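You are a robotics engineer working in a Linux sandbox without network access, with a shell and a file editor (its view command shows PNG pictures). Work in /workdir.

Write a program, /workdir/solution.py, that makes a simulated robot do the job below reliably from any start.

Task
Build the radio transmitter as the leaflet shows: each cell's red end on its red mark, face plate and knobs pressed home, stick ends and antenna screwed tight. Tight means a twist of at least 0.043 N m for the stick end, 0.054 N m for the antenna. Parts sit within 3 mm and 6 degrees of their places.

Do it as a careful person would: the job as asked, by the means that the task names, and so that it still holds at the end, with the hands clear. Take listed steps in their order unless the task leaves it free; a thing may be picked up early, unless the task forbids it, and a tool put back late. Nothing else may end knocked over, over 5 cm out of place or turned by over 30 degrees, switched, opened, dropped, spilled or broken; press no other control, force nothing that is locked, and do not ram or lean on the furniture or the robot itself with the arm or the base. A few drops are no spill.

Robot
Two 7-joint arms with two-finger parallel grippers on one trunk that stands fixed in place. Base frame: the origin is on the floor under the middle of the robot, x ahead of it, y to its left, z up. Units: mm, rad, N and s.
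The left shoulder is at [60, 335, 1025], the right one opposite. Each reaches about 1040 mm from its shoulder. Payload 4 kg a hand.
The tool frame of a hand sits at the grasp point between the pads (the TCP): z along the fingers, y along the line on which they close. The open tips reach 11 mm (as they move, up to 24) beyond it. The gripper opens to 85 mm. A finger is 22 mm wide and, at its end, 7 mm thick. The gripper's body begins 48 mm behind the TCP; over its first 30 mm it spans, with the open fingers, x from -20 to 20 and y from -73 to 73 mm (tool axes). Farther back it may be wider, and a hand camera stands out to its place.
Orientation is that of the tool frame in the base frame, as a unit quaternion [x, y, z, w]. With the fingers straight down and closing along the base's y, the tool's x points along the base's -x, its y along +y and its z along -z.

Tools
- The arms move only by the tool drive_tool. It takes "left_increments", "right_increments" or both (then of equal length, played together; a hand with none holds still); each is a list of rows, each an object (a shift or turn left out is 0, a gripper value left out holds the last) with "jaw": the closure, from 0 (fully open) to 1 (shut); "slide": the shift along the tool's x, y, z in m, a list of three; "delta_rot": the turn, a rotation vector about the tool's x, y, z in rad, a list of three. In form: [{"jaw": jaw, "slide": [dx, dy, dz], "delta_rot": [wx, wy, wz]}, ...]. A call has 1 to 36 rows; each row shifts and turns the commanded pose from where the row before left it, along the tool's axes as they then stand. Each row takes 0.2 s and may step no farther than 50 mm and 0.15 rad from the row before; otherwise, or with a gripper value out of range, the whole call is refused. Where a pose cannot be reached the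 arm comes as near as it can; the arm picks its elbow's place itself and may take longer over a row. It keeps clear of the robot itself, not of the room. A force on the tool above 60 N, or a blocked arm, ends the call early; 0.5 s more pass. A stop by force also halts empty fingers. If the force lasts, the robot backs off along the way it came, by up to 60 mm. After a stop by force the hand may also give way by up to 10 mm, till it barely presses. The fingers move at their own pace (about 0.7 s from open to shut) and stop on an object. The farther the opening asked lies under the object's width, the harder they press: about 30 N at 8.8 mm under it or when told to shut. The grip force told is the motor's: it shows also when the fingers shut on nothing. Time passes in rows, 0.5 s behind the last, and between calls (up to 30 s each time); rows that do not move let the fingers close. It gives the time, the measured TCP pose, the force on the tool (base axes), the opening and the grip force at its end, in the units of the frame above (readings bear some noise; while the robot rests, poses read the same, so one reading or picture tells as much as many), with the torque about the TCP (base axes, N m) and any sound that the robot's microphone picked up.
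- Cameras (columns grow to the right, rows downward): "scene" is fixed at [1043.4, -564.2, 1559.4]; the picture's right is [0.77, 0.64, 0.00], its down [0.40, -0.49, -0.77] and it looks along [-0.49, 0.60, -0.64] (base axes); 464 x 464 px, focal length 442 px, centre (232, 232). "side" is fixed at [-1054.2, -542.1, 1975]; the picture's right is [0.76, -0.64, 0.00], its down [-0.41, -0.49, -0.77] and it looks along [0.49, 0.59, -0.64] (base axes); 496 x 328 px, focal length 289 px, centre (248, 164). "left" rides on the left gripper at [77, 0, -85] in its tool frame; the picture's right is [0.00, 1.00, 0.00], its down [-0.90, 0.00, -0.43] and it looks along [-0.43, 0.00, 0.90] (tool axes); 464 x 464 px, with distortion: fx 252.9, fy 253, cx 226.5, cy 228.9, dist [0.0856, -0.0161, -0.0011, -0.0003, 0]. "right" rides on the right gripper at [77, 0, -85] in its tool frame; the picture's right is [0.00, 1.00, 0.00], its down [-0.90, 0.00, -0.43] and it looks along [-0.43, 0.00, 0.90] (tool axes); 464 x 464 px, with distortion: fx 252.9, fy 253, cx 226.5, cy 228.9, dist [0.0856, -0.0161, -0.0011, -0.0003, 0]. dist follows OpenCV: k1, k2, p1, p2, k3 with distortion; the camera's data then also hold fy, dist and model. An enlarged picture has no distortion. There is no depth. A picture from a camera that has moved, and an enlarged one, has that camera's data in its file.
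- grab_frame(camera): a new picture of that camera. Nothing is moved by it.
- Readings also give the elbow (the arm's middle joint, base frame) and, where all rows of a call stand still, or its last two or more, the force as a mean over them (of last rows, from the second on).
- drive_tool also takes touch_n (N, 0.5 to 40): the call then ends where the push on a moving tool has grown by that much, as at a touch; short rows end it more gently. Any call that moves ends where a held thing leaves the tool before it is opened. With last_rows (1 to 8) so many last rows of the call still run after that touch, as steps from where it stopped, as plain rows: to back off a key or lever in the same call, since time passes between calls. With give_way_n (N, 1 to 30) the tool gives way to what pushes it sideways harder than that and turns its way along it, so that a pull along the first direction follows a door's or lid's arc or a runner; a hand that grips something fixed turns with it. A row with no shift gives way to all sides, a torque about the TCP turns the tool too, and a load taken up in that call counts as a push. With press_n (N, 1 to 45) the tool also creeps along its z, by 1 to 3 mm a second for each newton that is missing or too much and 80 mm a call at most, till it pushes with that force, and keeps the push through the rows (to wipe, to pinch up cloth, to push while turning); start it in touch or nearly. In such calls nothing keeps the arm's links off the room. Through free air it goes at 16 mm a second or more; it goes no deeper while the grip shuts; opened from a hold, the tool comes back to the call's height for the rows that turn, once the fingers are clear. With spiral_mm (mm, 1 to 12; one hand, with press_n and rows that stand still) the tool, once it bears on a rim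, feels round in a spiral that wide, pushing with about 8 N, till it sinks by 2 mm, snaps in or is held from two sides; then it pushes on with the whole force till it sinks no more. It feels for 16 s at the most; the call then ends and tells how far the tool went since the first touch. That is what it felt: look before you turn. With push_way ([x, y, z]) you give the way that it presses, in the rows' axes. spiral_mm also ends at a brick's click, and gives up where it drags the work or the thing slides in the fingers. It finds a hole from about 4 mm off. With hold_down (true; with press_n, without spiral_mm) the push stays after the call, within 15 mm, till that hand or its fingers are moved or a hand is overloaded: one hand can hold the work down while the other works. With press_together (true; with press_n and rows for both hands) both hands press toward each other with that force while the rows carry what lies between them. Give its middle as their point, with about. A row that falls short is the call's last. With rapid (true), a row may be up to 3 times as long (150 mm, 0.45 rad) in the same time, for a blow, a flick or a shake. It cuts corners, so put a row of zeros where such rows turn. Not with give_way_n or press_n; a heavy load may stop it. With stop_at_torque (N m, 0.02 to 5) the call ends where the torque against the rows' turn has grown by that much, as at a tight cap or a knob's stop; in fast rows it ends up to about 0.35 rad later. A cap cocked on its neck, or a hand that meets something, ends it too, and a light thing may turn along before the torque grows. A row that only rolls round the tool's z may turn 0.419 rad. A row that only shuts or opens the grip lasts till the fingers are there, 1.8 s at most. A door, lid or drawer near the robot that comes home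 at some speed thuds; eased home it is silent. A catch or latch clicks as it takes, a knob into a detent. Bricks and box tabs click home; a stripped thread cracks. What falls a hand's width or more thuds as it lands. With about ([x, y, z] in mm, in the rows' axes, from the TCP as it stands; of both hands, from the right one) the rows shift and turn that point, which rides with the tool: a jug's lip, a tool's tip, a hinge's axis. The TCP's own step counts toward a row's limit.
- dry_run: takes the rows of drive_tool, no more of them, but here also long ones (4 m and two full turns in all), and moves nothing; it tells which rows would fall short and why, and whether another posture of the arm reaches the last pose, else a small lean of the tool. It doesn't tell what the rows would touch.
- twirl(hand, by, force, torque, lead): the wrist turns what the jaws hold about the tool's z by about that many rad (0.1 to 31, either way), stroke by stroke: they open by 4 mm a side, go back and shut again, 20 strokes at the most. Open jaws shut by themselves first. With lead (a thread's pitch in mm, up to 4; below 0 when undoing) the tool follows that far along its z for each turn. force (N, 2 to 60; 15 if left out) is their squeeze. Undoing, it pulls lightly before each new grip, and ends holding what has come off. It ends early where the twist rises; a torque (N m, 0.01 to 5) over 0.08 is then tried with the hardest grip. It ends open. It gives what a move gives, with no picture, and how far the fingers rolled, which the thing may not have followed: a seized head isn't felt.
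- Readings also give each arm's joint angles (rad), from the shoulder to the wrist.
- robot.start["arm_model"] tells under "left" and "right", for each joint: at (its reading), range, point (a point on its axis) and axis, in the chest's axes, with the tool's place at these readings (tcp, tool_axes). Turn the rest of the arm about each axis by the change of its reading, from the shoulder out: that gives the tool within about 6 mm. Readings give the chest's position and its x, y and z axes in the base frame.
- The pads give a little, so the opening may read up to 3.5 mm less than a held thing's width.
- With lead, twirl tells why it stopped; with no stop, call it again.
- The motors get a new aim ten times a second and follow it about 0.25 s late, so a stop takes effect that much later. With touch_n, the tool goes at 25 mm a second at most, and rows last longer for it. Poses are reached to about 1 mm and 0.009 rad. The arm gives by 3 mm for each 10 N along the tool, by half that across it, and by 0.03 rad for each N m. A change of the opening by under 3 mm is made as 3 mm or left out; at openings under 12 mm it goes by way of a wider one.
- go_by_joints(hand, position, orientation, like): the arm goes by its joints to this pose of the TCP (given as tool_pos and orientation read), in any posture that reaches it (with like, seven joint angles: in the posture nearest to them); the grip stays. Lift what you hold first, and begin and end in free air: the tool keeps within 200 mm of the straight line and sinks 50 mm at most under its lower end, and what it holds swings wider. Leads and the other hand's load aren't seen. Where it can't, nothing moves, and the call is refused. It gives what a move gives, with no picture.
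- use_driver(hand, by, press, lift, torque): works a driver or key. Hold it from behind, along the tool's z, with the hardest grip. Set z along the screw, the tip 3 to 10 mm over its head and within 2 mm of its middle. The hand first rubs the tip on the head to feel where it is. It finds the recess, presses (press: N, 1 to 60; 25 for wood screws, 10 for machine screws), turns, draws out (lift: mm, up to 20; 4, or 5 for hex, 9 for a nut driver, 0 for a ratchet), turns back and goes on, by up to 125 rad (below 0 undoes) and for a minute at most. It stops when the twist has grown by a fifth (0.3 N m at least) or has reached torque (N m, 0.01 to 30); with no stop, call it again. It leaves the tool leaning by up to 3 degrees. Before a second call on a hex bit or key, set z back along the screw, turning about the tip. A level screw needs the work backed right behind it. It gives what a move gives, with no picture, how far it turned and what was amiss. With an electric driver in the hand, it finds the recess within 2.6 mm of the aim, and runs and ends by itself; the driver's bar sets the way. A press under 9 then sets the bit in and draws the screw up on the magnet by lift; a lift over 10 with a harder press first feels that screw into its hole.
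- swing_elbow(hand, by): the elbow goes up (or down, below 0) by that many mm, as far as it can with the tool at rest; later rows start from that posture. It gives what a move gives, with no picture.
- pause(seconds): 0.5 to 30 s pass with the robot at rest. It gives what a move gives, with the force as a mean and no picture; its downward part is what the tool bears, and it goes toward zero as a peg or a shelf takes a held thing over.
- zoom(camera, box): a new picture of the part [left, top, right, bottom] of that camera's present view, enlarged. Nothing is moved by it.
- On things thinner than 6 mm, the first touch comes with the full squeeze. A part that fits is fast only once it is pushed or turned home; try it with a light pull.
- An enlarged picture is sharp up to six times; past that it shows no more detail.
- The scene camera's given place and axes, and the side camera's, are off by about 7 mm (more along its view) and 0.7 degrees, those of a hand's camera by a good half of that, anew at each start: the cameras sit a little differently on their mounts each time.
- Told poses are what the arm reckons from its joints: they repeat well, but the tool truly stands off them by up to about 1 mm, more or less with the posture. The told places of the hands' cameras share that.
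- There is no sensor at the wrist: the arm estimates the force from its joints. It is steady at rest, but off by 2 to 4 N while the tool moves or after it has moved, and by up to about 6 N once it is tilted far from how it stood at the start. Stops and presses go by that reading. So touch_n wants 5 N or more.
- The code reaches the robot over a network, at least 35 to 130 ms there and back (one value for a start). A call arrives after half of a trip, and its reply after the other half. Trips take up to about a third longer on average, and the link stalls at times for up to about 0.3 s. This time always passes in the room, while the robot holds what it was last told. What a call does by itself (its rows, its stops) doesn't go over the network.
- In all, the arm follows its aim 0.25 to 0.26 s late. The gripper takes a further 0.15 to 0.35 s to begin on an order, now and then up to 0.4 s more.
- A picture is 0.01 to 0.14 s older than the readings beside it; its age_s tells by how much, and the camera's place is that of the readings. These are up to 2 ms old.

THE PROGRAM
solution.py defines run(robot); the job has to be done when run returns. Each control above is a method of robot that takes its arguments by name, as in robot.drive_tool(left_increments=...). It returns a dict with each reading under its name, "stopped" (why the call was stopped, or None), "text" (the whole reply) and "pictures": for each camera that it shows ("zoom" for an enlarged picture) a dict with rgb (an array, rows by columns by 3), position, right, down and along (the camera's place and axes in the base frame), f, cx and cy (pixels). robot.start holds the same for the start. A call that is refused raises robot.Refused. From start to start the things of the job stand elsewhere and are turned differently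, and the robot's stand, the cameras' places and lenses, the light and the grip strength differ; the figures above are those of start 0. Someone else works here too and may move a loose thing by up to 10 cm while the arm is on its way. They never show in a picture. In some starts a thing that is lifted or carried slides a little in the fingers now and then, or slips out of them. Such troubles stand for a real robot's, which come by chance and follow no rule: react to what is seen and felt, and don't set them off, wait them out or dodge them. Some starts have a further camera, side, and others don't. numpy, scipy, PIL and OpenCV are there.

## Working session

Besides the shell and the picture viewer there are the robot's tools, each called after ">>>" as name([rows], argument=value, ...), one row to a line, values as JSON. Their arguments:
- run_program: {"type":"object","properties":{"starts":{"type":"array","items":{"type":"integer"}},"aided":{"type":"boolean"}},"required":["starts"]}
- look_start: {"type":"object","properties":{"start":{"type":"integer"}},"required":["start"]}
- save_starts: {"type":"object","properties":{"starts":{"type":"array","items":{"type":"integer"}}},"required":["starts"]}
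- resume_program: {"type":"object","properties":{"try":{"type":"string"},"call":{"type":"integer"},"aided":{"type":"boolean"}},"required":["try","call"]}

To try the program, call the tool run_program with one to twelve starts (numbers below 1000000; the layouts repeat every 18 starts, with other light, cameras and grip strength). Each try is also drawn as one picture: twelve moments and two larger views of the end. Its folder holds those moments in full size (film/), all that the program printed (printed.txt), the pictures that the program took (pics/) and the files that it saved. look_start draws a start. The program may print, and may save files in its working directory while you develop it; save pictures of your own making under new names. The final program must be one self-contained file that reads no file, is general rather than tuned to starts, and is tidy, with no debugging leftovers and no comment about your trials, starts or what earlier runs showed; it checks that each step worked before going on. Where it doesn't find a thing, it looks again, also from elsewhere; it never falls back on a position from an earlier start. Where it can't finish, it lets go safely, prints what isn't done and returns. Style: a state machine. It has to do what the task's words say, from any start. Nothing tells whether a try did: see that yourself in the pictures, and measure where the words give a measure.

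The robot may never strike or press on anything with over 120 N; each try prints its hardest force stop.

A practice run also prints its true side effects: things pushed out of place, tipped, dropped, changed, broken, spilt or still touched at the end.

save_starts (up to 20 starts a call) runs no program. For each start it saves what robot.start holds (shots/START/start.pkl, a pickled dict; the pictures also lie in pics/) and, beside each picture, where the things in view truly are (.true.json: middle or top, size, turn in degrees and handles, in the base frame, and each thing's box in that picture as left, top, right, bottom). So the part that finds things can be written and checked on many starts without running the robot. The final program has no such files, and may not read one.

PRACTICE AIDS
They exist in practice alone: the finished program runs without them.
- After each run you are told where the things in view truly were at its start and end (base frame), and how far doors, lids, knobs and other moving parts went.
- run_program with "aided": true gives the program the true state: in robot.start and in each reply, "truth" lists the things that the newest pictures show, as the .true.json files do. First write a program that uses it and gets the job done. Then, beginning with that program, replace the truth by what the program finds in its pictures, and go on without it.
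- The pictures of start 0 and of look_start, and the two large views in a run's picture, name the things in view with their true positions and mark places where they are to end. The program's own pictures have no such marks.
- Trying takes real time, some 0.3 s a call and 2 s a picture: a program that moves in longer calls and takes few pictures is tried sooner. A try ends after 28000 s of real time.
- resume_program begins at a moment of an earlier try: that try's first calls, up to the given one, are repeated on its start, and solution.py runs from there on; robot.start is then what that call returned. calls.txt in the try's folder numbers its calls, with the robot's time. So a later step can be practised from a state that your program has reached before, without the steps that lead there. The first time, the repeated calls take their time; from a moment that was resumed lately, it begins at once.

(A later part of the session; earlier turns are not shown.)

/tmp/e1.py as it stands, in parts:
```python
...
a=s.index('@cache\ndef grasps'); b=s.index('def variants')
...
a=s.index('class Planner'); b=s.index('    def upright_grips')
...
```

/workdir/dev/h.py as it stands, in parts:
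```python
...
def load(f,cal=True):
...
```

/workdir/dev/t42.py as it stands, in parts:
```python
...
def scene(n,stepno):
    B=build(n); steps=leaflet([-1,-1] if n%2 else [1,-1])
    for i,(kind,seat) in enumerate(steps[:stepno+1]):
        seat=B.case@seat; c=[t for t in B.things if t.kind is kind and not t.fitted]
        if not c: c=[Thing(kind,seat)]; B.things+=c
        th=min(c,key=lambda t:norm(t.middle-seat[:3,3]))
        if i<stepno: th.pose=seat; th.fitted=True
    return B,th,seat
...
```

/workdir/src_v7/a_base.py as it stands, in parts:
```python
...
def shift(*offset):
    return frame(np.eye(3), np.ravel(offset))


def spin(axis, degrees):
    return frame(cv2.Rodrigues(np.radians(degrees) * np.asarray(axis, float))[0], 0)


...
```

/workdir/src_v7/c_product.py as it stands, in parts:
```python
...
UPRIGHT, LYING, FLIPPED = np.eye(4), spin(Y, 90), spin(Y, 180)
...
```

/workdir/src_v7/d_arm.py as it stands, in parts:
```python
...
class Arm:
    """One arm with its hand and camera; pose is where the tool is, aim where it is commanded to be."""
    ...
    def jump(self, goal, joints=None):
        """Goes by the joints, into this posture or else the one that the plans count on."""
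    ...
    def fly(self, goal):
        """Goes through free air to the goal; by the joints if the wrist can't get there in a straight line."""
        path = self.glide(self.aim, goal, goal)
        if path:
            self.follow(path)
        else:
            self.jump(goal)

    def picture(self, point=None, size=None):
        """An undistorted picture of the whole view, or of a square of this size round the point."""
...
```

View /workdir/runs/030_start123/film.png

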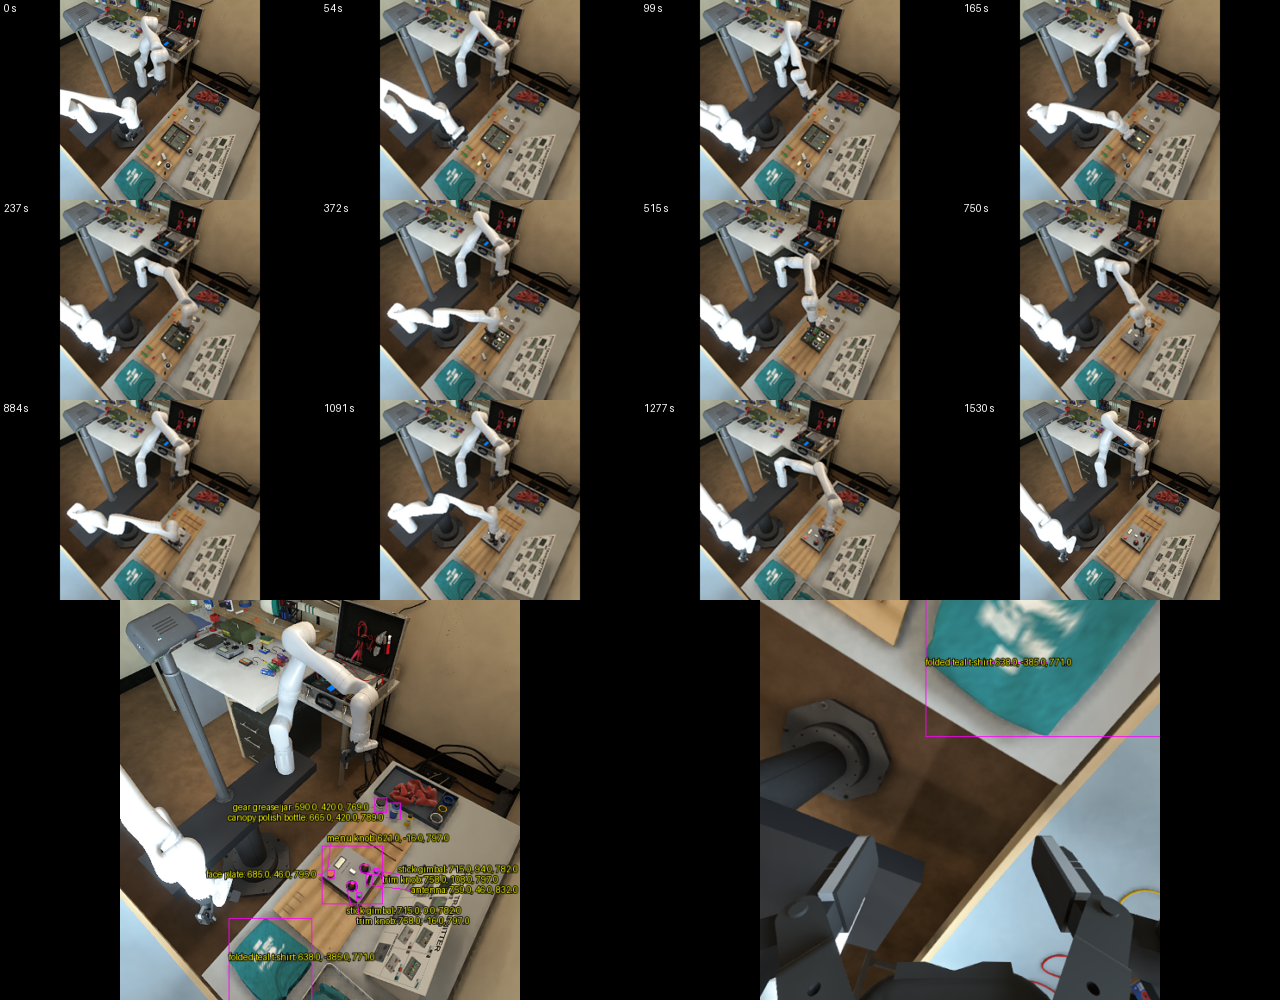

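```bash
cd /workdir && ls runs/030_start123 && ls runs/030_start123/pics | wc -l && ls runs/030_start123/film && head -c 1500 runs/030_start123/calls.txt; echo; tail -n 75 runs/030_start123/calls.txt | cut -c1-200
```

```text
calls.txt
film
film.png
pics
printed.txt
solution.py
312
00_0s.png
01_54s.png
02_99s.png
03_165s.png
04_237s.png
05_372s.png
06_515s.png
07_750s.png
08_884s.png
09_1091s.png
10_1277s.png
11_1530s.png
1 7.2 s go_by_joints
2 14.4 s go_by_joints
3 16.6 s drive_tool
4 18.2 s drive_tool
5 18.3 s zoom
6 19.9 s drive_tool
7 20.0 s zoom
8 23.1 s drive_tool
9 23.2 s zoom
10 26.1 s drive_tool
11 26.2 s zoom
12 29.9 s drive_tool
13 30.0 s zoom
14 33.5 s drive_tool
15 33.6 s zoom
16 41.4 s drive_tool
17 42.2 s drive_tool
18 42.4 s zoom
19 47.6 s drive_tool
20 50.0 s drive_tool
21 52.0 s drive_tool
22 52.1 s zoom
23 54.0 s drive_tool
24 54.1 s zoom
25 58.6 s drive_tool
26 58.7 s zoom
27 62.1 s drive_tool
28 62.2 s zoom
29 65.7 s drive_tool
30 65.8 s zoom
31 73.7 s drive_tool
32 74.5 s drive_tool
33 74.6 s zoom
34 79.8 s drive_tool
35 82.3 s drive_tool
36 82.4 s zoom
37 83.6 s zoom
38 86.3 s zoom
39 89.2 s zoom
40 93.9 s zoom
41 94.3 s zoom
42 95.9 s zoom
43 96.3 s zoom
44 99.1 s drive_tool
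45 99.2 s zoom
46 99.4 s zoom
47 99.8 s zoom
48 102.1 s drive_tool
49 102.3 s zoom
50 102.4 s zoom
51 103.1 s zoom
52 107.2 s zoom
53 108.7 s zoom
54 111.8 s zoom
55 114.3 s zoom
56 114.9 s zoom
57 117.0 s zoom
58 119.3 s zoom
59 120.4 s zoom
60 122.4 s drive_tool
61 122.5 s zoom
62 122.6 s zoom
63 123.6 s zoom
64 126.0 s drive_tool
65 126.1 s zoom
66 129.2 s drive_tool
67 129.3 s zoom
68 133.7 s drive_tool
69 138.3 s drive_tool
70 140.0 s drive_tool
71 140.1 s zoom
72 142.4 s drive_tool
73 144.6 s drive_tool
74 146.6 s drive_tool
75 147.8 s drive_tool
76 151.7 s drive_tool
77 153.4 s drive_tool
78 153.6 s zoom
79 154.6 s drive_tool
80 156.6 s drive_tool
81 159.2 s drive_tool
82 160.7 s drive_tool
8
588 1316.2 s drive_tool
589 1320.2 s drive_tool
590 1324.7 s drive_tool
591 1328.5 s drive_tool
592 1332.5 s drive_tool
593 1336.4 s drive_tool
594 1340.3 s drive_tool
595 1344.2 s drive_tool
596 1348.3 s drive_tool
597 1352.2 s drive_tool
598 1356.2 s drive_tool
599 1360.2 s drive_tool
600 1364.2 s drive_tool
601 1368.2 s drive_tool
602 1372.2 s drive_tool
603 1376.2 s drive_tool
604 1380.2 s drive_tool
605 1384.0 s drive_tool
606 1388.2 s drive_tool
607 1390.0 s drive_tool
608 1394.8 s drive_tool
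609 1396.4 s drive_tool
610 1396.5 s zoom
611 1402.0 s drive_tool
612 1402.1 s zoom
613 1408.6 s drive_tool
614 1412.0 s drive_tool
615 1416.0 s drive_tool
616 1418.5 s drive_tool
617 1423.0 s drive_tool
618 1423.8 s drive_tool
619 1423.9 s zoom
620 1426.7 s drive_tool
621 1426.8 s zoom
622 1429.3 s drive_tool
623 1429.4 s zoom
624 1434.4 s drive_tool
625 1434.5 s zoom
626 1441.0 s drive_tool
627 1442.6 s drive_tool
628 1445.6 s drive_tool
629 1446.5 s go_by_joints
630 1450.2 s drive_tool
631 1451.6 s drive_tool
632 1454.8 s drive_tool
633 1455.7 s go_by_joints
634 1459.2 s drive_tool
635 1460.6 s drive_tool
636 1463.6 s drive_tool
637 1464.5 s go_by_joints
638 1468.1 s drive_tool
639 1472.2 s drive_tool
640 1476.0 s drive_tool
641 1480.0 s drive_tool
642 1483.4 s drive_tool
643 1487.2 s drive_tool
644 1491.0 s drive_tool
645 1492.8 s drive_tool
646 1497.4 s drive_tool
647 1498.4 s drive_tool
648 1498.5 s zoom
649 1503.0 s drive_tool
650 1503.1 s zoom
651 1509.6 s drive_tool
652 1513.0 s drive_tool
653 1516.0 s drive_tool
654 1517.8 s drive_tool
655 1521.9 s drive_tool
656 1522.7 s drive_tool
657 1522.8 s zoom
658 1525.1 s drive_tool
659 1525.2 s zoom
660 1527.2 s drive_tool
661 1527.3 s zoom
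662 1530.2 s drive_tool
```

```bash
cd /workdir && ls runs/030_start123/pics | grep png | tail -n 14; cat > /tmp/m.py <<'E'
import sys,cv2,numpy as np
fs=sys.argv[2:]
ims=[cv2.imread(f) for f in fs]
for im,f in zip(ims,fs): cv2.putText(im,f.split('/')[-1],(5,18),0,0.55,(0,255,255),1)
while len(ims)%3: ims.append(0*ims[0])
cv2.imwrite(sys.argv[1],np.vstack([np.hstack(ims[i:i+3]) for i in range(0,len(ims),3)]))
E
python /tmp/m.py v/a.png $(ls runs/030_start123/pics/*.png | tail -n 12 | head -n 9)
```

```text
615_zoom.png
621_zoom.png
630_zoom.png
671_zoom.png
673_zoom.png
681_zoom.png
683_zoom.png
685_zoom.png
687_zoom.png
711_zoom.png
713_zoom.png
720_zoom.png
722_zoom.png
724_zoom.png
```

View /workdir/v/a.png

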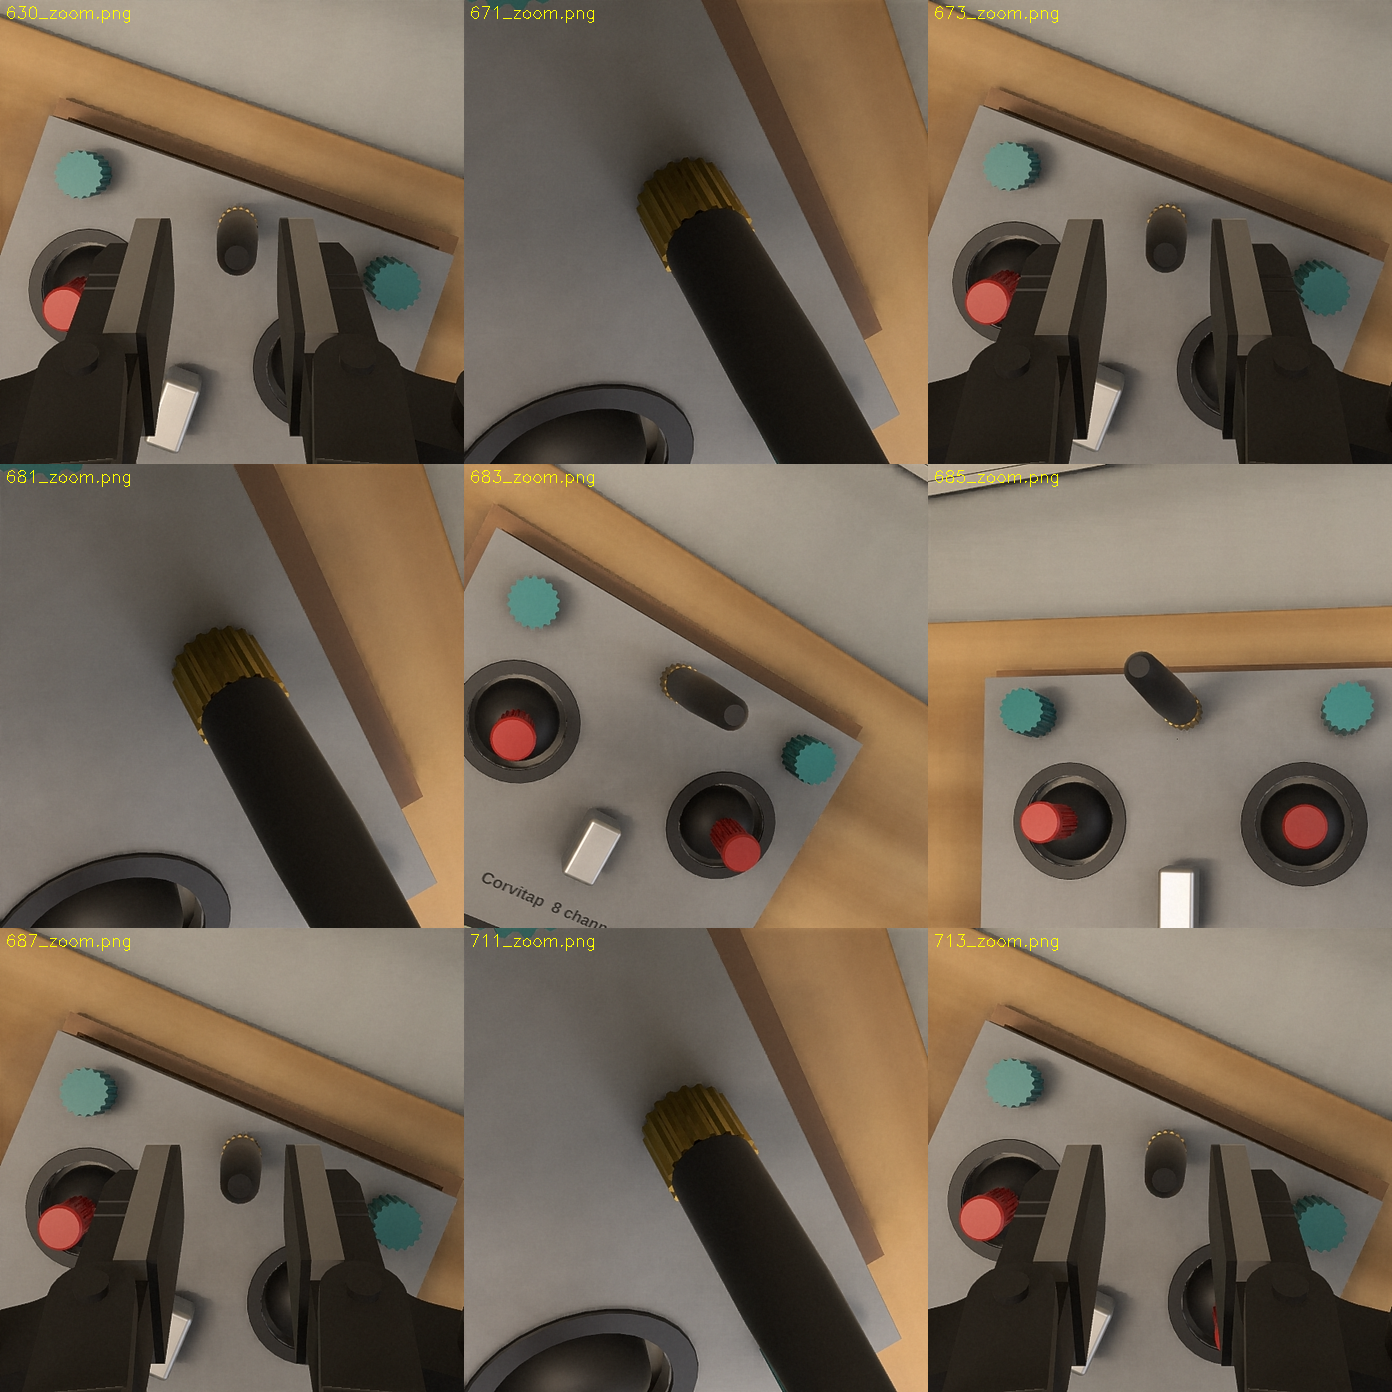

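```bash
cd /workdir && python - <<'E'
import cv2,numpy as np
ims=[]
for n in (671,681,711,720):
    im=cv2.imread(f'runs/030_start123/pics/{n}_zoom.png')[140:290,155:305]
    im=cv2.resize(np.clip(im*2.2,0,255).astype(np.uint8),None,fx=3,fy=3,interpolation=cv2.INTER_CUBIC); cv2.putText(im,str(n),(5,18),0,0.6,(0,0,255),2); ims.append(im)
cv2.imwrite('v/a.png',np.vstack([np.hstack(ims[:2]),np.hstack(ims[2:])]))
E
cat runs/030_start123/printed.txt | head -20; cat dev/t61.py
```

```text
pick: the display module is not where it was
test: the antenna is not tight yet
The transmitter is built.
# twist about the vertical at the end of each stroke, less that of the open hand just after it
import pickle,re,glob,sys,numpy as np
for d in sorted(glob.glob('/workdir/runs/'+sys.argv[1])):
    f=open(d+'/rec.pkl','rb'); pickle.load(f); R=[None]
    while True:
        try: R.append(pickle.load(f))
        except EOFError: break
    log=open(d+'/log.txt').read(); out=[]
    for m in re.finditer(r'SCREW #(\d+) t\d+ (.*)\n(?:(?: .*)\n)*TEST #(\d+).*\n(?:(?: .*)\n)*\w+ #(\d+)',log):
        tw=[]
        for i in range(int(m[1])+1,int(m[4])):
            if R[i][0]=='drive_tool' and R[i+1][0]=='drive_tool':
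                a,b=R[i][1],R[i+1][1]
                for s in('left','right'):
                    if a[s+'_grasp_force']>15 and b[s+'_grasp_force']<5 and 10<a[s+'_width']<17: tw.append(a[s+'_moment'][2]-b[s+'_moment'][2])
        out.append('%s free %.2f last %s'%(m[2][:5],np.median(tw[:len(tw)//2]),np.round(tw[-2:],2)))
    heard=set(re.findall(r'heard[^|\n]*',log))
    print(d[-3:],' | '.join(out),[h for h in heard if 'crack' in h])
```

View /workdir/v/a.png

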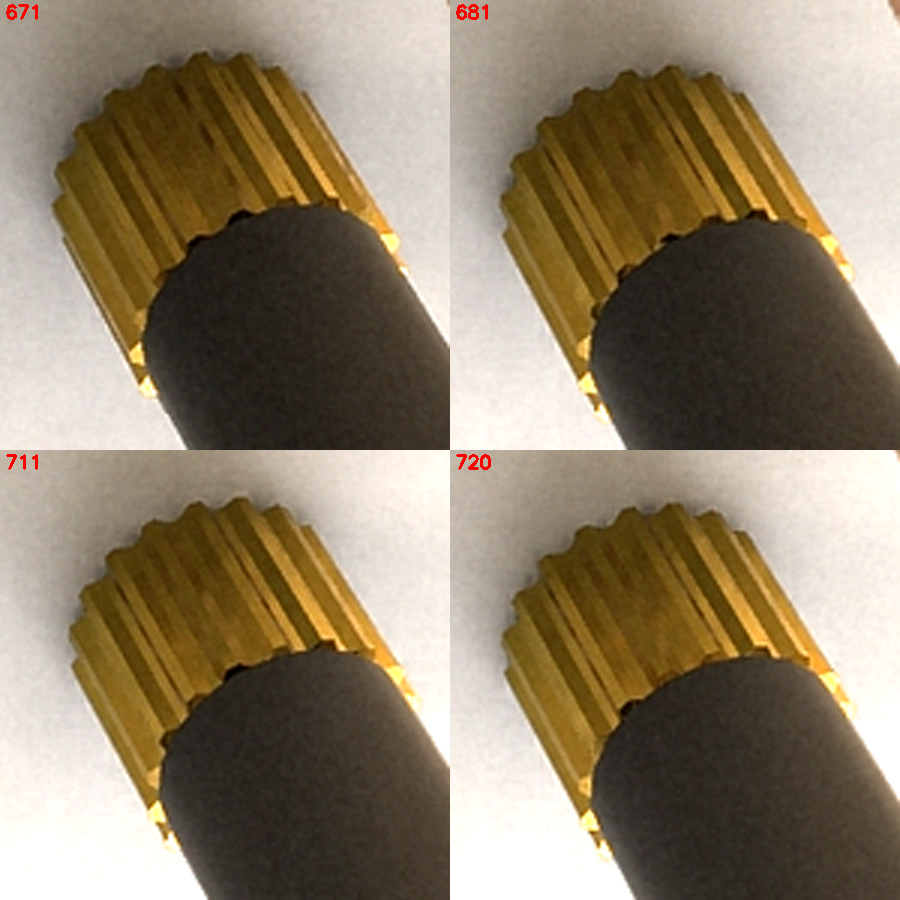

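```bash
cd /workdir && cat runs/030_start123/pics/724_zoom.json | head -c 600; echo; python - <<'E'
import cv2,numpy as np,glob,json
rows=[]
for d in sorted(glob.glob('runs/030_*')):
    fs=sorted(glob.glob(d+'/pics/*_zoom.json'),key=lambda f:int(f.split('/')[-1].split('_')[0]))
    last=json.load(open(fs[-1]))
    c=[f for f in fs[40:] if abs(json.load(open(f))['f']-last['f'])<12 and abs(json.load(open(f))['position'][2]-last['position'][2])<6]
    print(d,[f.split('/')[-1][:3] for f in c])
    rows.append([cv2.resize(cv2.imread(f.replace('.json','.png')),(300,300),interpolation=cv2.INTER_AREA) for f in (c[0],c[-1])])
    cv2.putText(rows[-1][0],d[-3:],(5,18),0,0.6,(0,255,255),2)
g=[np.hstack([r[k] for r in rows[i:i+5]]) for i in (0,5) for k in (0,1)]
cv2.imwrite('v/a.png',np.vstack(g))
E
```

```text
{"position": [689.4, 111.9, 1069.6], "right": [-0.003, -0.9799, 0.1997], "down": [-0.99, 0.0312, 0.1378], "along": [-0.1413, -0.1973, -0.9701], "f": 583.8, "cx": 233.0, "cy": 311.2, "age_s": 0.023}
runs/030_start116 ['669']
runs/030_start117 ['364', '782']
runs/030_start118 ['692']
runs/030_start119 ['600']
runs/030_start120 ['222', '696']
runs/030_start121 ['244', '698']
runs/030_start122 ['217', '613']
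runs/030_start123 ['309', '724']
runs/030_start124 ['660']
runs/030_start125 ['692']
```

View /workdir/v/a.png

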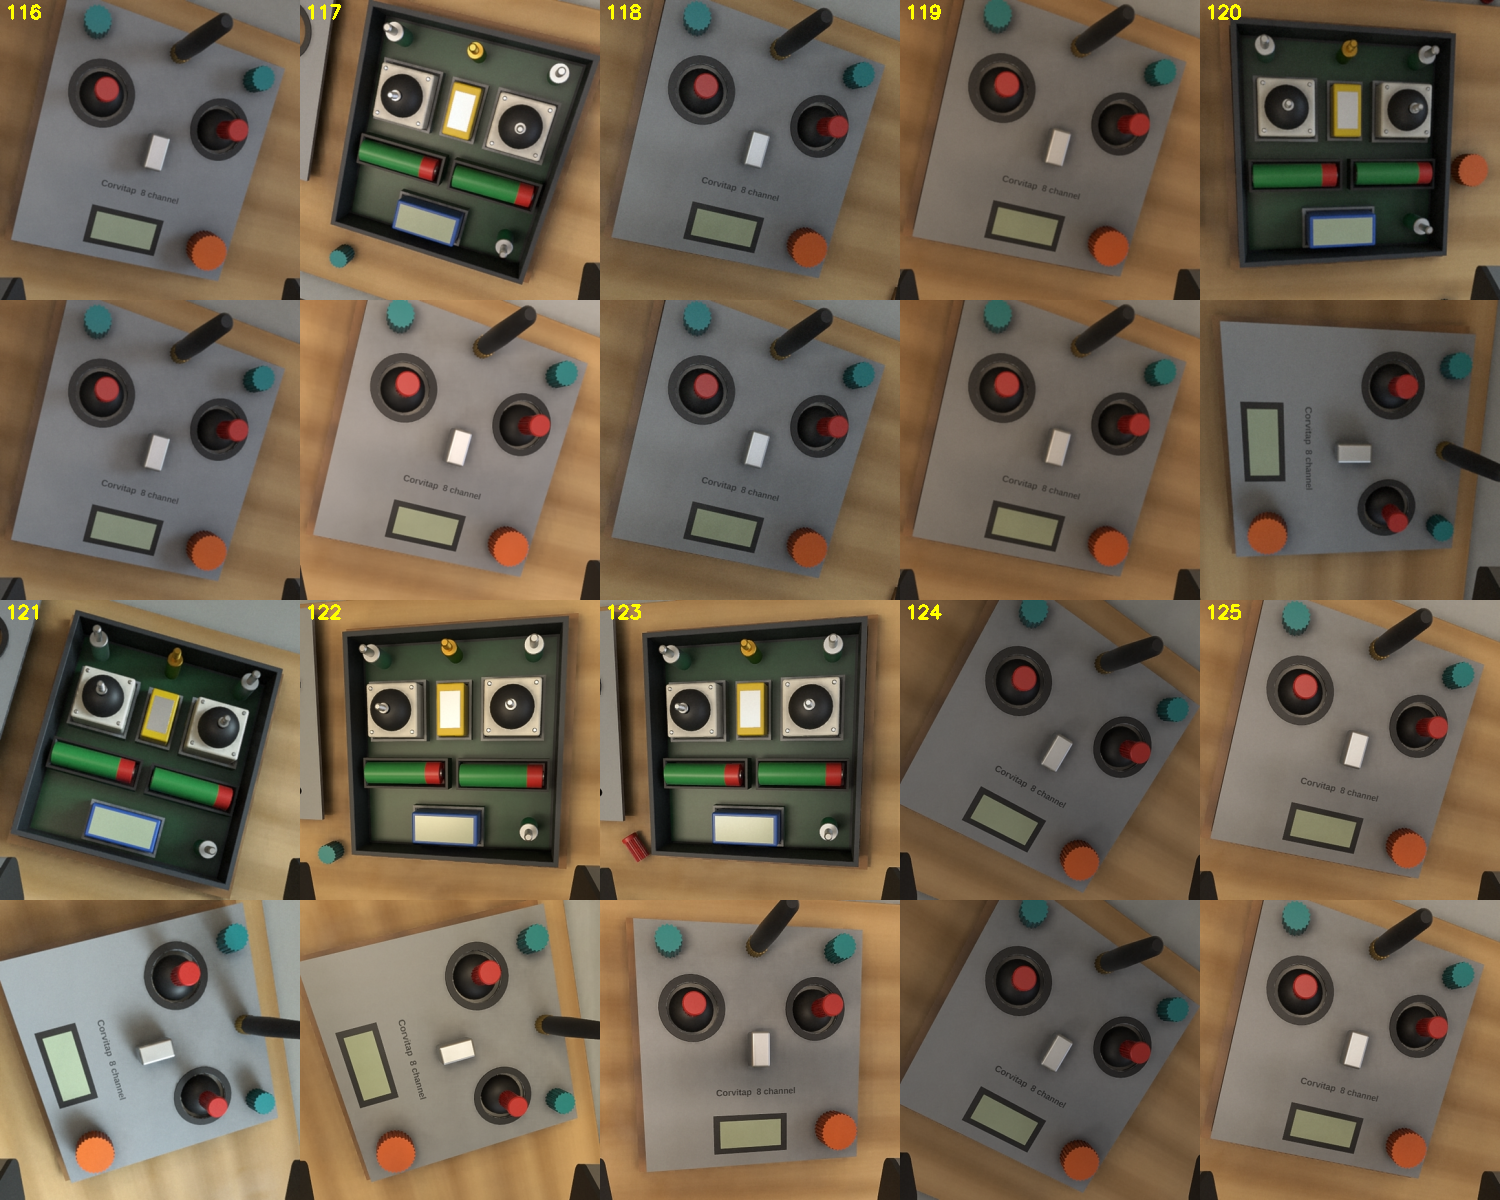

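```bash
cd /workdir && cat > dev/inner.py <<'E'
import cv2,numpy as np,glob,json,sys
rows=[]
for d in sorted(glob.glob('runs/'+sys.argv[1])):
    fs=sorted(glob.glob(d+'/pics/*_zoom.json'),key=lambda f:int(f.split('/')[-1].split('_')[0]))
    J=[json.load(open(f)) for f in fs]; last=J[-1]
    c=[f for f,j in list(zip(fs,J))[25:-1] if abs(j['f']-last['f'])<45 and abs(j['position'][2]-last['position'][2])<3 and abs(j['along'][2]-last['along'][2])<0.03]
    print(d,[f.split('/')[-1][:3] for f in c])
    rows.append([cv2.resize(cv2.imread(f.replace('.json','.png')),(300,300),interpolation=cv2.INTER_AREA) for f in (fs[3],c[-1] if c else fs[-1])])
    cv2.putText(rows[-1][0],d[-3:],(5,18),0,0.6,(0,255,255),2)
while len(rows)%5: rows.append([0*rows[0][0]]*2)
g=[np.hstack([r[k] for r in rows[i:i+5]]) for i in range(0,len(rows),5) for k in (0,1)]
cv2.imwrite('v/a.png',np.vstack(g))
E
python dev/inner.py '030_*'
```

```text
runs/030_start116 []
runs/030_start117 []
runs/030_start118 []
runs/030_start119 []
runs/030_start120 ['222']
runs/030_start121 []
runs/030_start122 ['217']
runs/030_start123 ['309']
runs/030_start124 []
runs/030_start125 []
```

View /workdir/v/a.png

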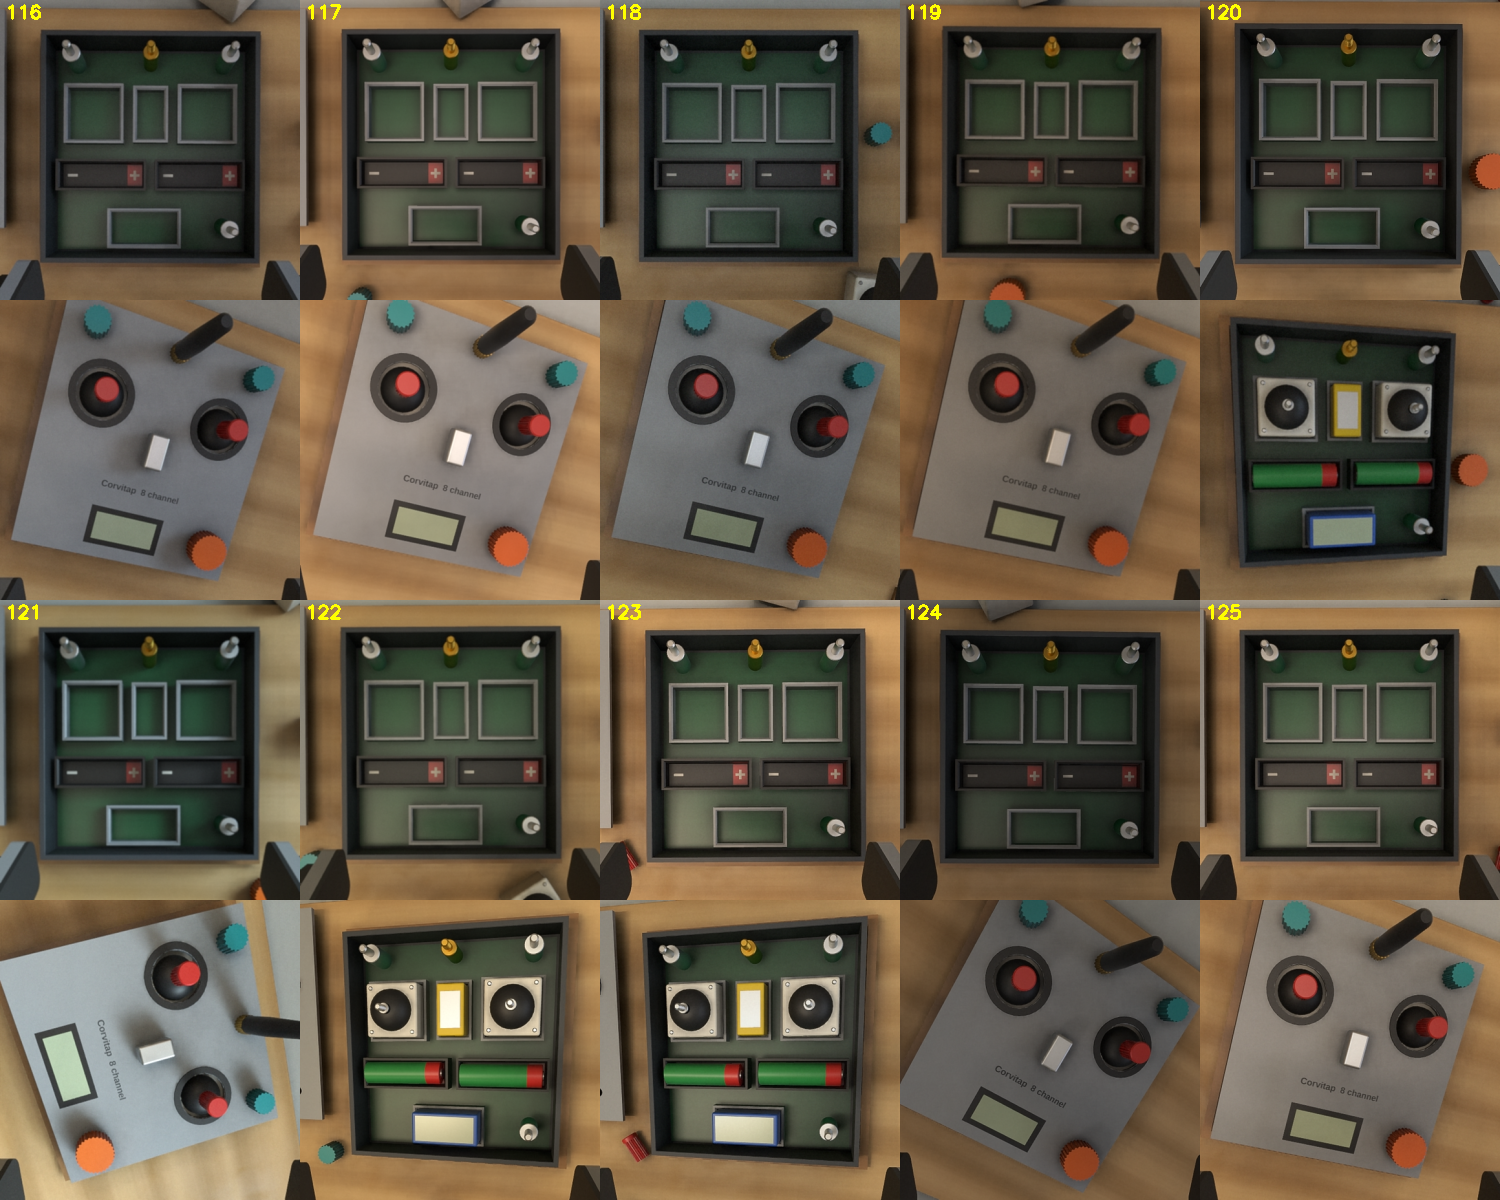

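```bash
cd /workdir && cat > dev/inner.py <<'E'
import cv2,numpy as np,glob,json,sys
ims=[]
for d in sorted(glob.glob('runs/'+sys.argv[1])):
    fs=sorted(glob.glob(d+'/pics/*_zoom.json'),key=lambda f:int(f.split('/')[-1].split('_')[0]))
    J=[json.load(open(f)) for f in fs]
    def green(f):
        h,s,v=cv2.split(cv2.cvtColor(cv2.imread(f.replace('.json','.png')),cv2.COLOR_BGR2HSV)); return ((abs(h.astype(int)-62)<18)&(s>60)).mean()
    c=[f for f,j in list(zip(fs,J))[20:-1] if abs(j['f']-585)<60 and abs(j['position'][2]-1070)<22 and green(f)>0.1]
    print(d,[f.split('/')[-1][:3] for f in c])
    ims.append(cv2.resize(cv2.imread((c or fs)[-1].replace('.json','.png')),(300,300),interpolation=cv2.INTER_AREA))
    cv2.putText(ims[-1],d[-3:],(5,18),0,0.6,(0,255,255),2)
while len(ims)%4: ims.append(0*ims[0])
cv2.imwrite('v/a.png',np.vstack([np.hstack(ims[i:i+4]) for i in range(0,len(ims),4)]))
E
python dev/inner.py '030_*'
```

```text
runs/030_start116 []
runs/030_start117 []
runs/030_start118 []
runs/030_start119 []
runs/030_start120 ['222']
runs/030_start121 ['244']
runs/030_start122 []
runs/030_start123 []
runs/030_start124 []
runs/030_start125 []
```

View /workdir/v/a.png

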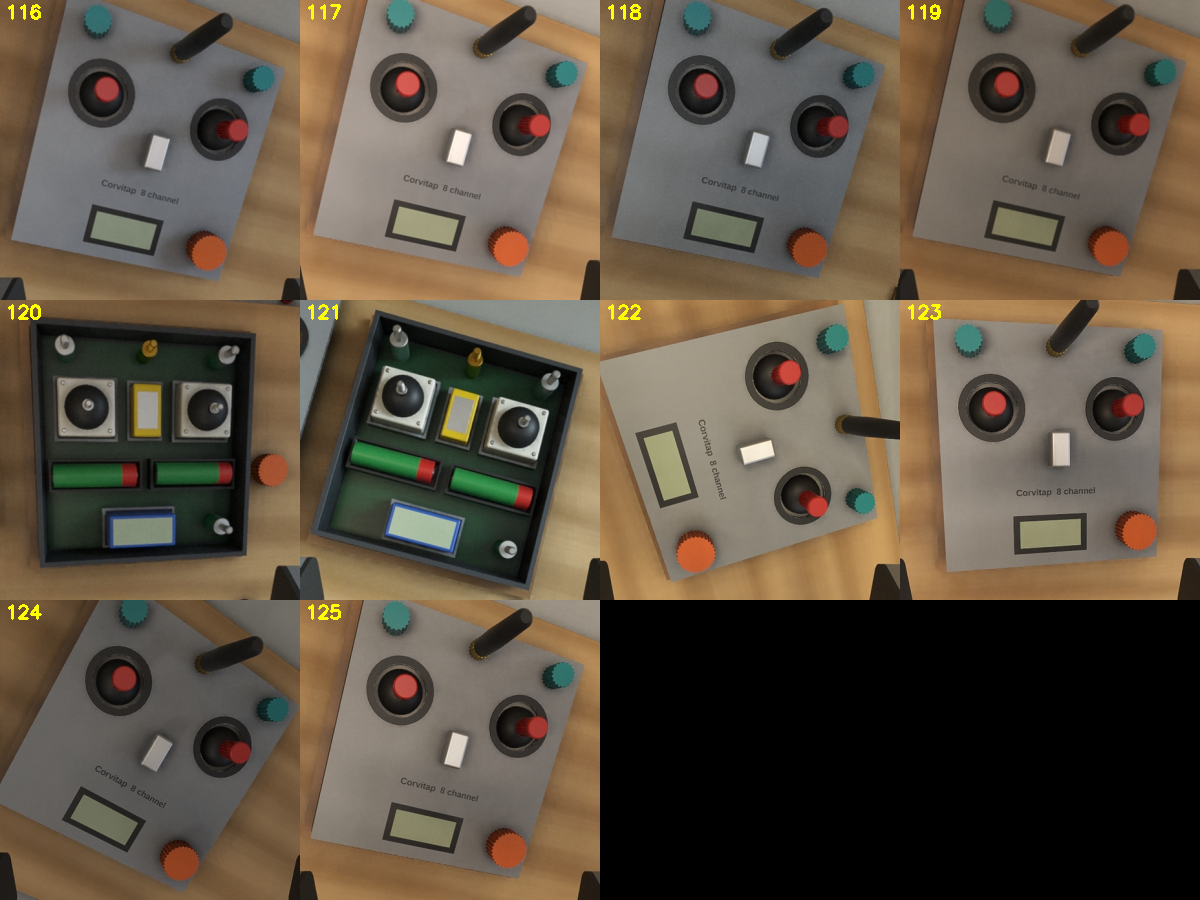

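```bash
cd /workdir && sed -i "s/ and green(f)>0.1\]/]; c=sorted(c,key=green)/" dev/inner.py && python dev/inner.py '030_*'
```

```text
runs/030_start116 ['254']
runs/030_start117 ['364']
runs/030_start118 ['254']
runs/030_start119 ['231']
runs/030_start120 ['222']
runs/030_start121 ['244']
runs/030_start122 ['217']
runs/030_start123 ['309']
runs/030_start124 ['257']
runs/030_start125 ['287']
```

View /workdir/v/a.png

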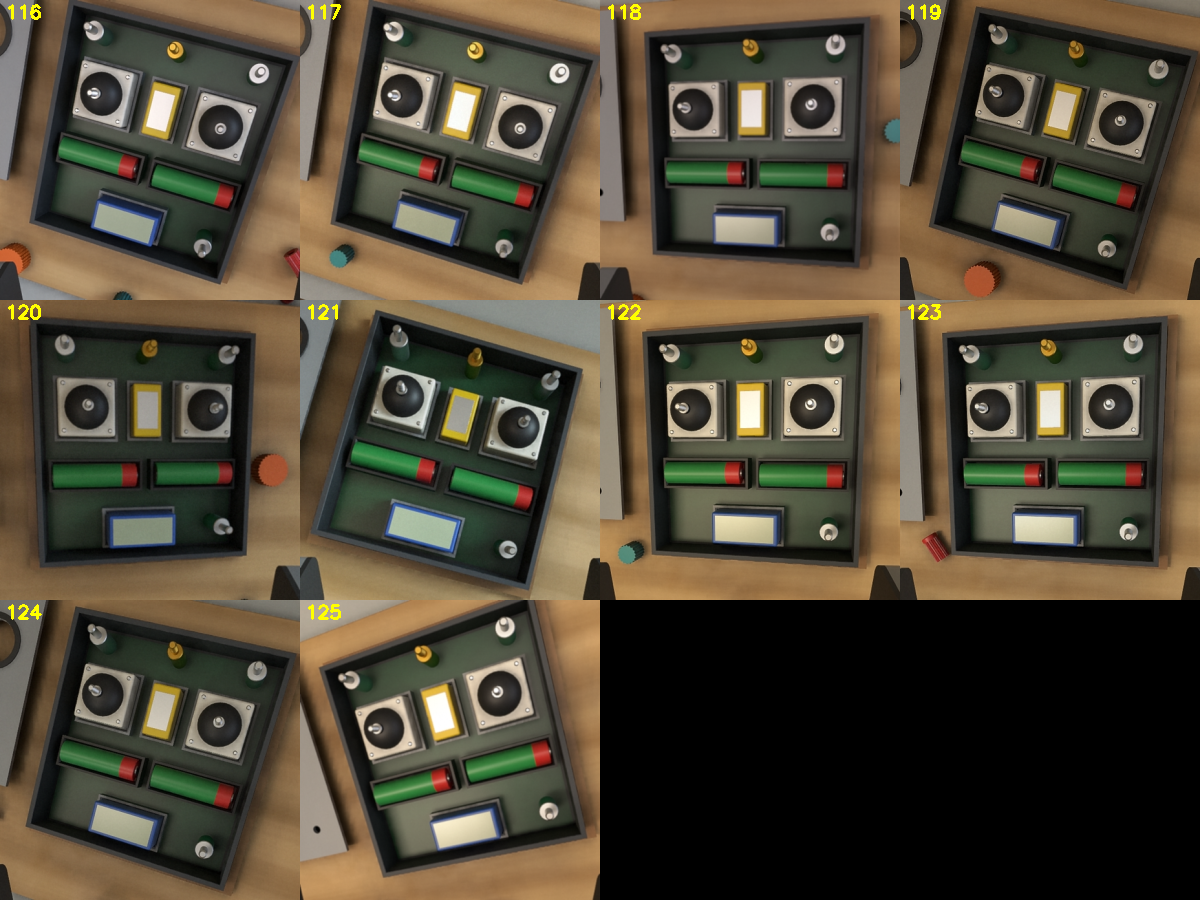

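```bash
cd /workdir && ls v | head -80; ls runs | cut -c1-3 | uniq -c | tr '\n' ' '; ls shots | wc -l; ls; ls runs/00[0-3]* | head -40
```

```text
a.png
all.txt
b.png
ba_antenna.png
ba_cell.png
ba_display.png
ba_end.png
ba_gimbal.png
ba_menu.png
ba_plate.png
ba_radio.png
ba_trim.png
c.png
h3a.txt
h3b.txt
m1.png
m2.png
o1.txt
o2.txt
replay.txt
scene0.png
scene1.png
      1 002       1 003       4 004       1 005       1 006       1 007       1 008       1 009       1 010       1 011       1 012       1 013       1 014       1 015       1 016       2 017       8 018       1 019       1 020       1 021      12 022      12 023      12 024      10 025       4 026       6 027       6 028      10 029      10 030 18
__pycache__
bench
dev
pics
runs
shots
solution.py
src
src_v1
src_v2
src_v3
src_v4
src_v5
src_v6
src_v7
start0
v
runs/002_start0:
calls.txt
film
film.png
leaf.pkl
leaf.png
leaf_00.pkl
leaf_00.png
leaf_01.pkl
leaf_01.png
leaf_02.pkl
leaf_02.png
leaf_10.pkl
leaf_10.png
leaf_11.pkl
leaf_11.png
leaf_12.pkl
leaf_12.png
leaf_20.pkl
leaf_20.png
leaf_21.pkl
leaf_21.png
leaf_22.pkl
leaf_22.png
pics
printed.txt
solution.py

runs/003_start0:
ant_obl.pkl
ant_obl.png
ant_top.pkl
ant_top.png
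calls.txt
case_obl.pkl
case_obl.png
case_obl_00.pkl
case_obl_00.png
case_obl_01.pkl
case_obl_01.png
```

```bash
cd /workdir && cat runs/002_start0/solution.py | tail -40; python - <<'E'
import cv2,numpy as np,glob,json
ims=[]
for n in range(18):
    f=glob.glob(f'shots/{n}/pics/*scene.png')[0]
    im=cv2.imread(f)[270:464,260:464]
    im=cv2.resize(im,None,fx=1.25,fy=1.25,interpolation=cv2.INTER_CUBIC); cv2.putText(im,str(n),(5,18),0,0.6,(0,255,255),2); ims.append(im)
cv2.imwrite('v/a.png',np.vstack([np.hstack(ims[i:i+6]) for i in (0,6,12)]))
E
```

```text
        n = max(1, int(np.ceil(np.linalg.norm(p - p0) / step)), int(np.ceil(np.linalg.norm(rv) / turn)))
        out = []; Rc = R0
        for i in range(n):
            row = {'slide': (Rc.T @ (p - p0) / n / 1000).tolist(), 'delta_rot': (rv / n).tolist()}
            if jaw is not None: row['jaw'] = jaw
            out.append(row); Rc = Rc @ Rot.from_rotvec(rv / n).as_matrix()
        return out
    def drive(s, h, rows, **kw):
        for i in range(0, len(rows), 36):
            t = time.time()
            s.last = s.r.drive_tool(**{h + '_increments': rows[i:i + 36]}, **kw)
            if s.last['stopped']: print('STOP', s.last['stopped']); break
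        return s.last
    def go(s, h, p, R, jaw=None, step=45., **kw):
        r = s.drive(h, s.rows(h, p, R, jaw=jaw, step=step), **kw)
        p1, R1 = s.pose(h)
        print(h, 'go', np.round(p, 1), 'err', np.round(p1 - p, 1), np.round(np.degrees(Rot.from_matrix(R1 @ R.T).as_rotvec()), 2), 'F', r[h + '_ft_force'], 'w', r[h + '_width'], 't', r['time'], list(r.get('pictures', {})))
        return r
    def save(s, name, pic):
        cv2.imwrite(name + '.png', pic['rgb'][:, :, ::-1])
        pickle.dump(pic, open(name + '.pkl', 'wb'))
    def shot(s, cam, name):
        r = s.r.grab_frame(camera=cam); s.save(name, r['pictures'][cam]); return r
    def zoom(s, cam, box, name):
        r = s.r.zoom(camera=cam, box=[int(b) for b in box]); s.save(name, r['pictures']['zoom']); return r

def run(robot):
    x = X(robot)
    t=time.time()
    r = x.go('left', [700, 0, 1080], ry(-25) @ DOWN)
    print(time.time()-t); print(r['text']); print({k:(v if k!='pictures' else {c:list(p) for c,p in v.items()}) for k,v in r.items() if k!='text'})
    t=time.time()
    r = x.shot('left', 'leaf')
    print(time.time()-t); print(r['text'])
    for i,u in enumerate((60,170,280)):
        for j,v in enumerate((80,180,280)):
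            t=time.time()
            r = x.zoom('left', [u, v, u+130, v+130], f'leaf_{i}{j}')
    print(time.time()-t); print(r['text']); print({k:(v if k!='rgb' else v.shape) for k,v in r['pictures']['zoom'].items()})
    print(os.getcwd(), os.listdir('.'), os.path.exists('/workdir/dev'))
```

View /workdir/v/a.png

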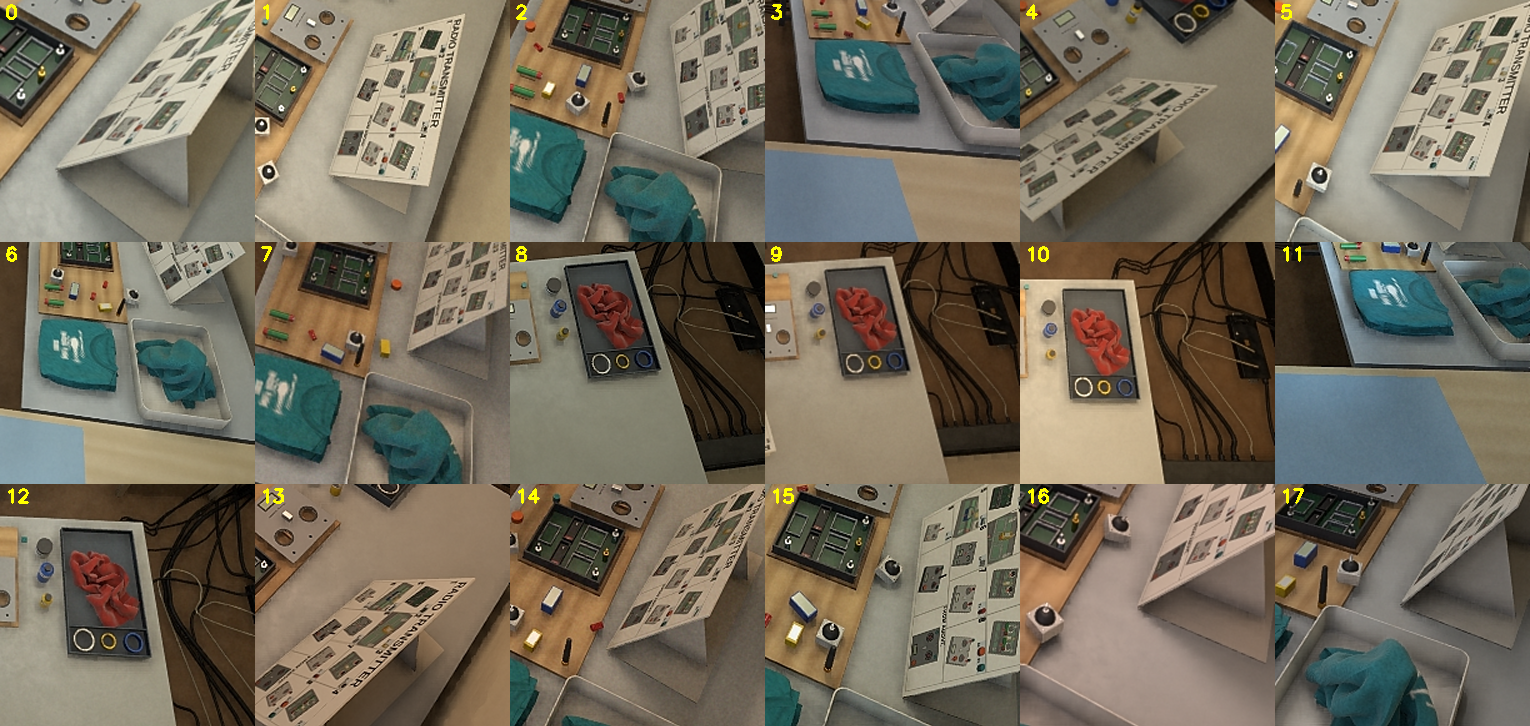

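View /workdir/runs/002_start0/leaf.png

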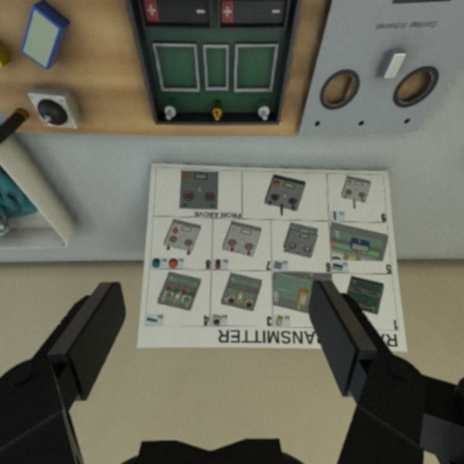

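```bash
cd /workdir && cat src/a_base.py src/b_view.py src/c_product.py src/d_arm.py > solution.py && cat >> solution.py <<'E'

def run(robot):
    y=[t for t in robot.start['truth'] if 'plate' in t['name']]
    y=y[0]['centre'][1]-205 if y else 20
    arms=[Arm(robot,s) for s in ('left','right')]
    arms[1].jump(arms[1].rest)
    a=arms[0]
    a.fly(shift(700,y,1080)@spin(Y,-40)@FLIPPED)
    v=a.picture(np.array([960,y,810]),380)
    cv2.imwrite('leaf.png',v.rgb[::-1,::-1,::-1].astype(np.uint8))
E
python -m py_compile solution.py
```

```text
(no output)
```

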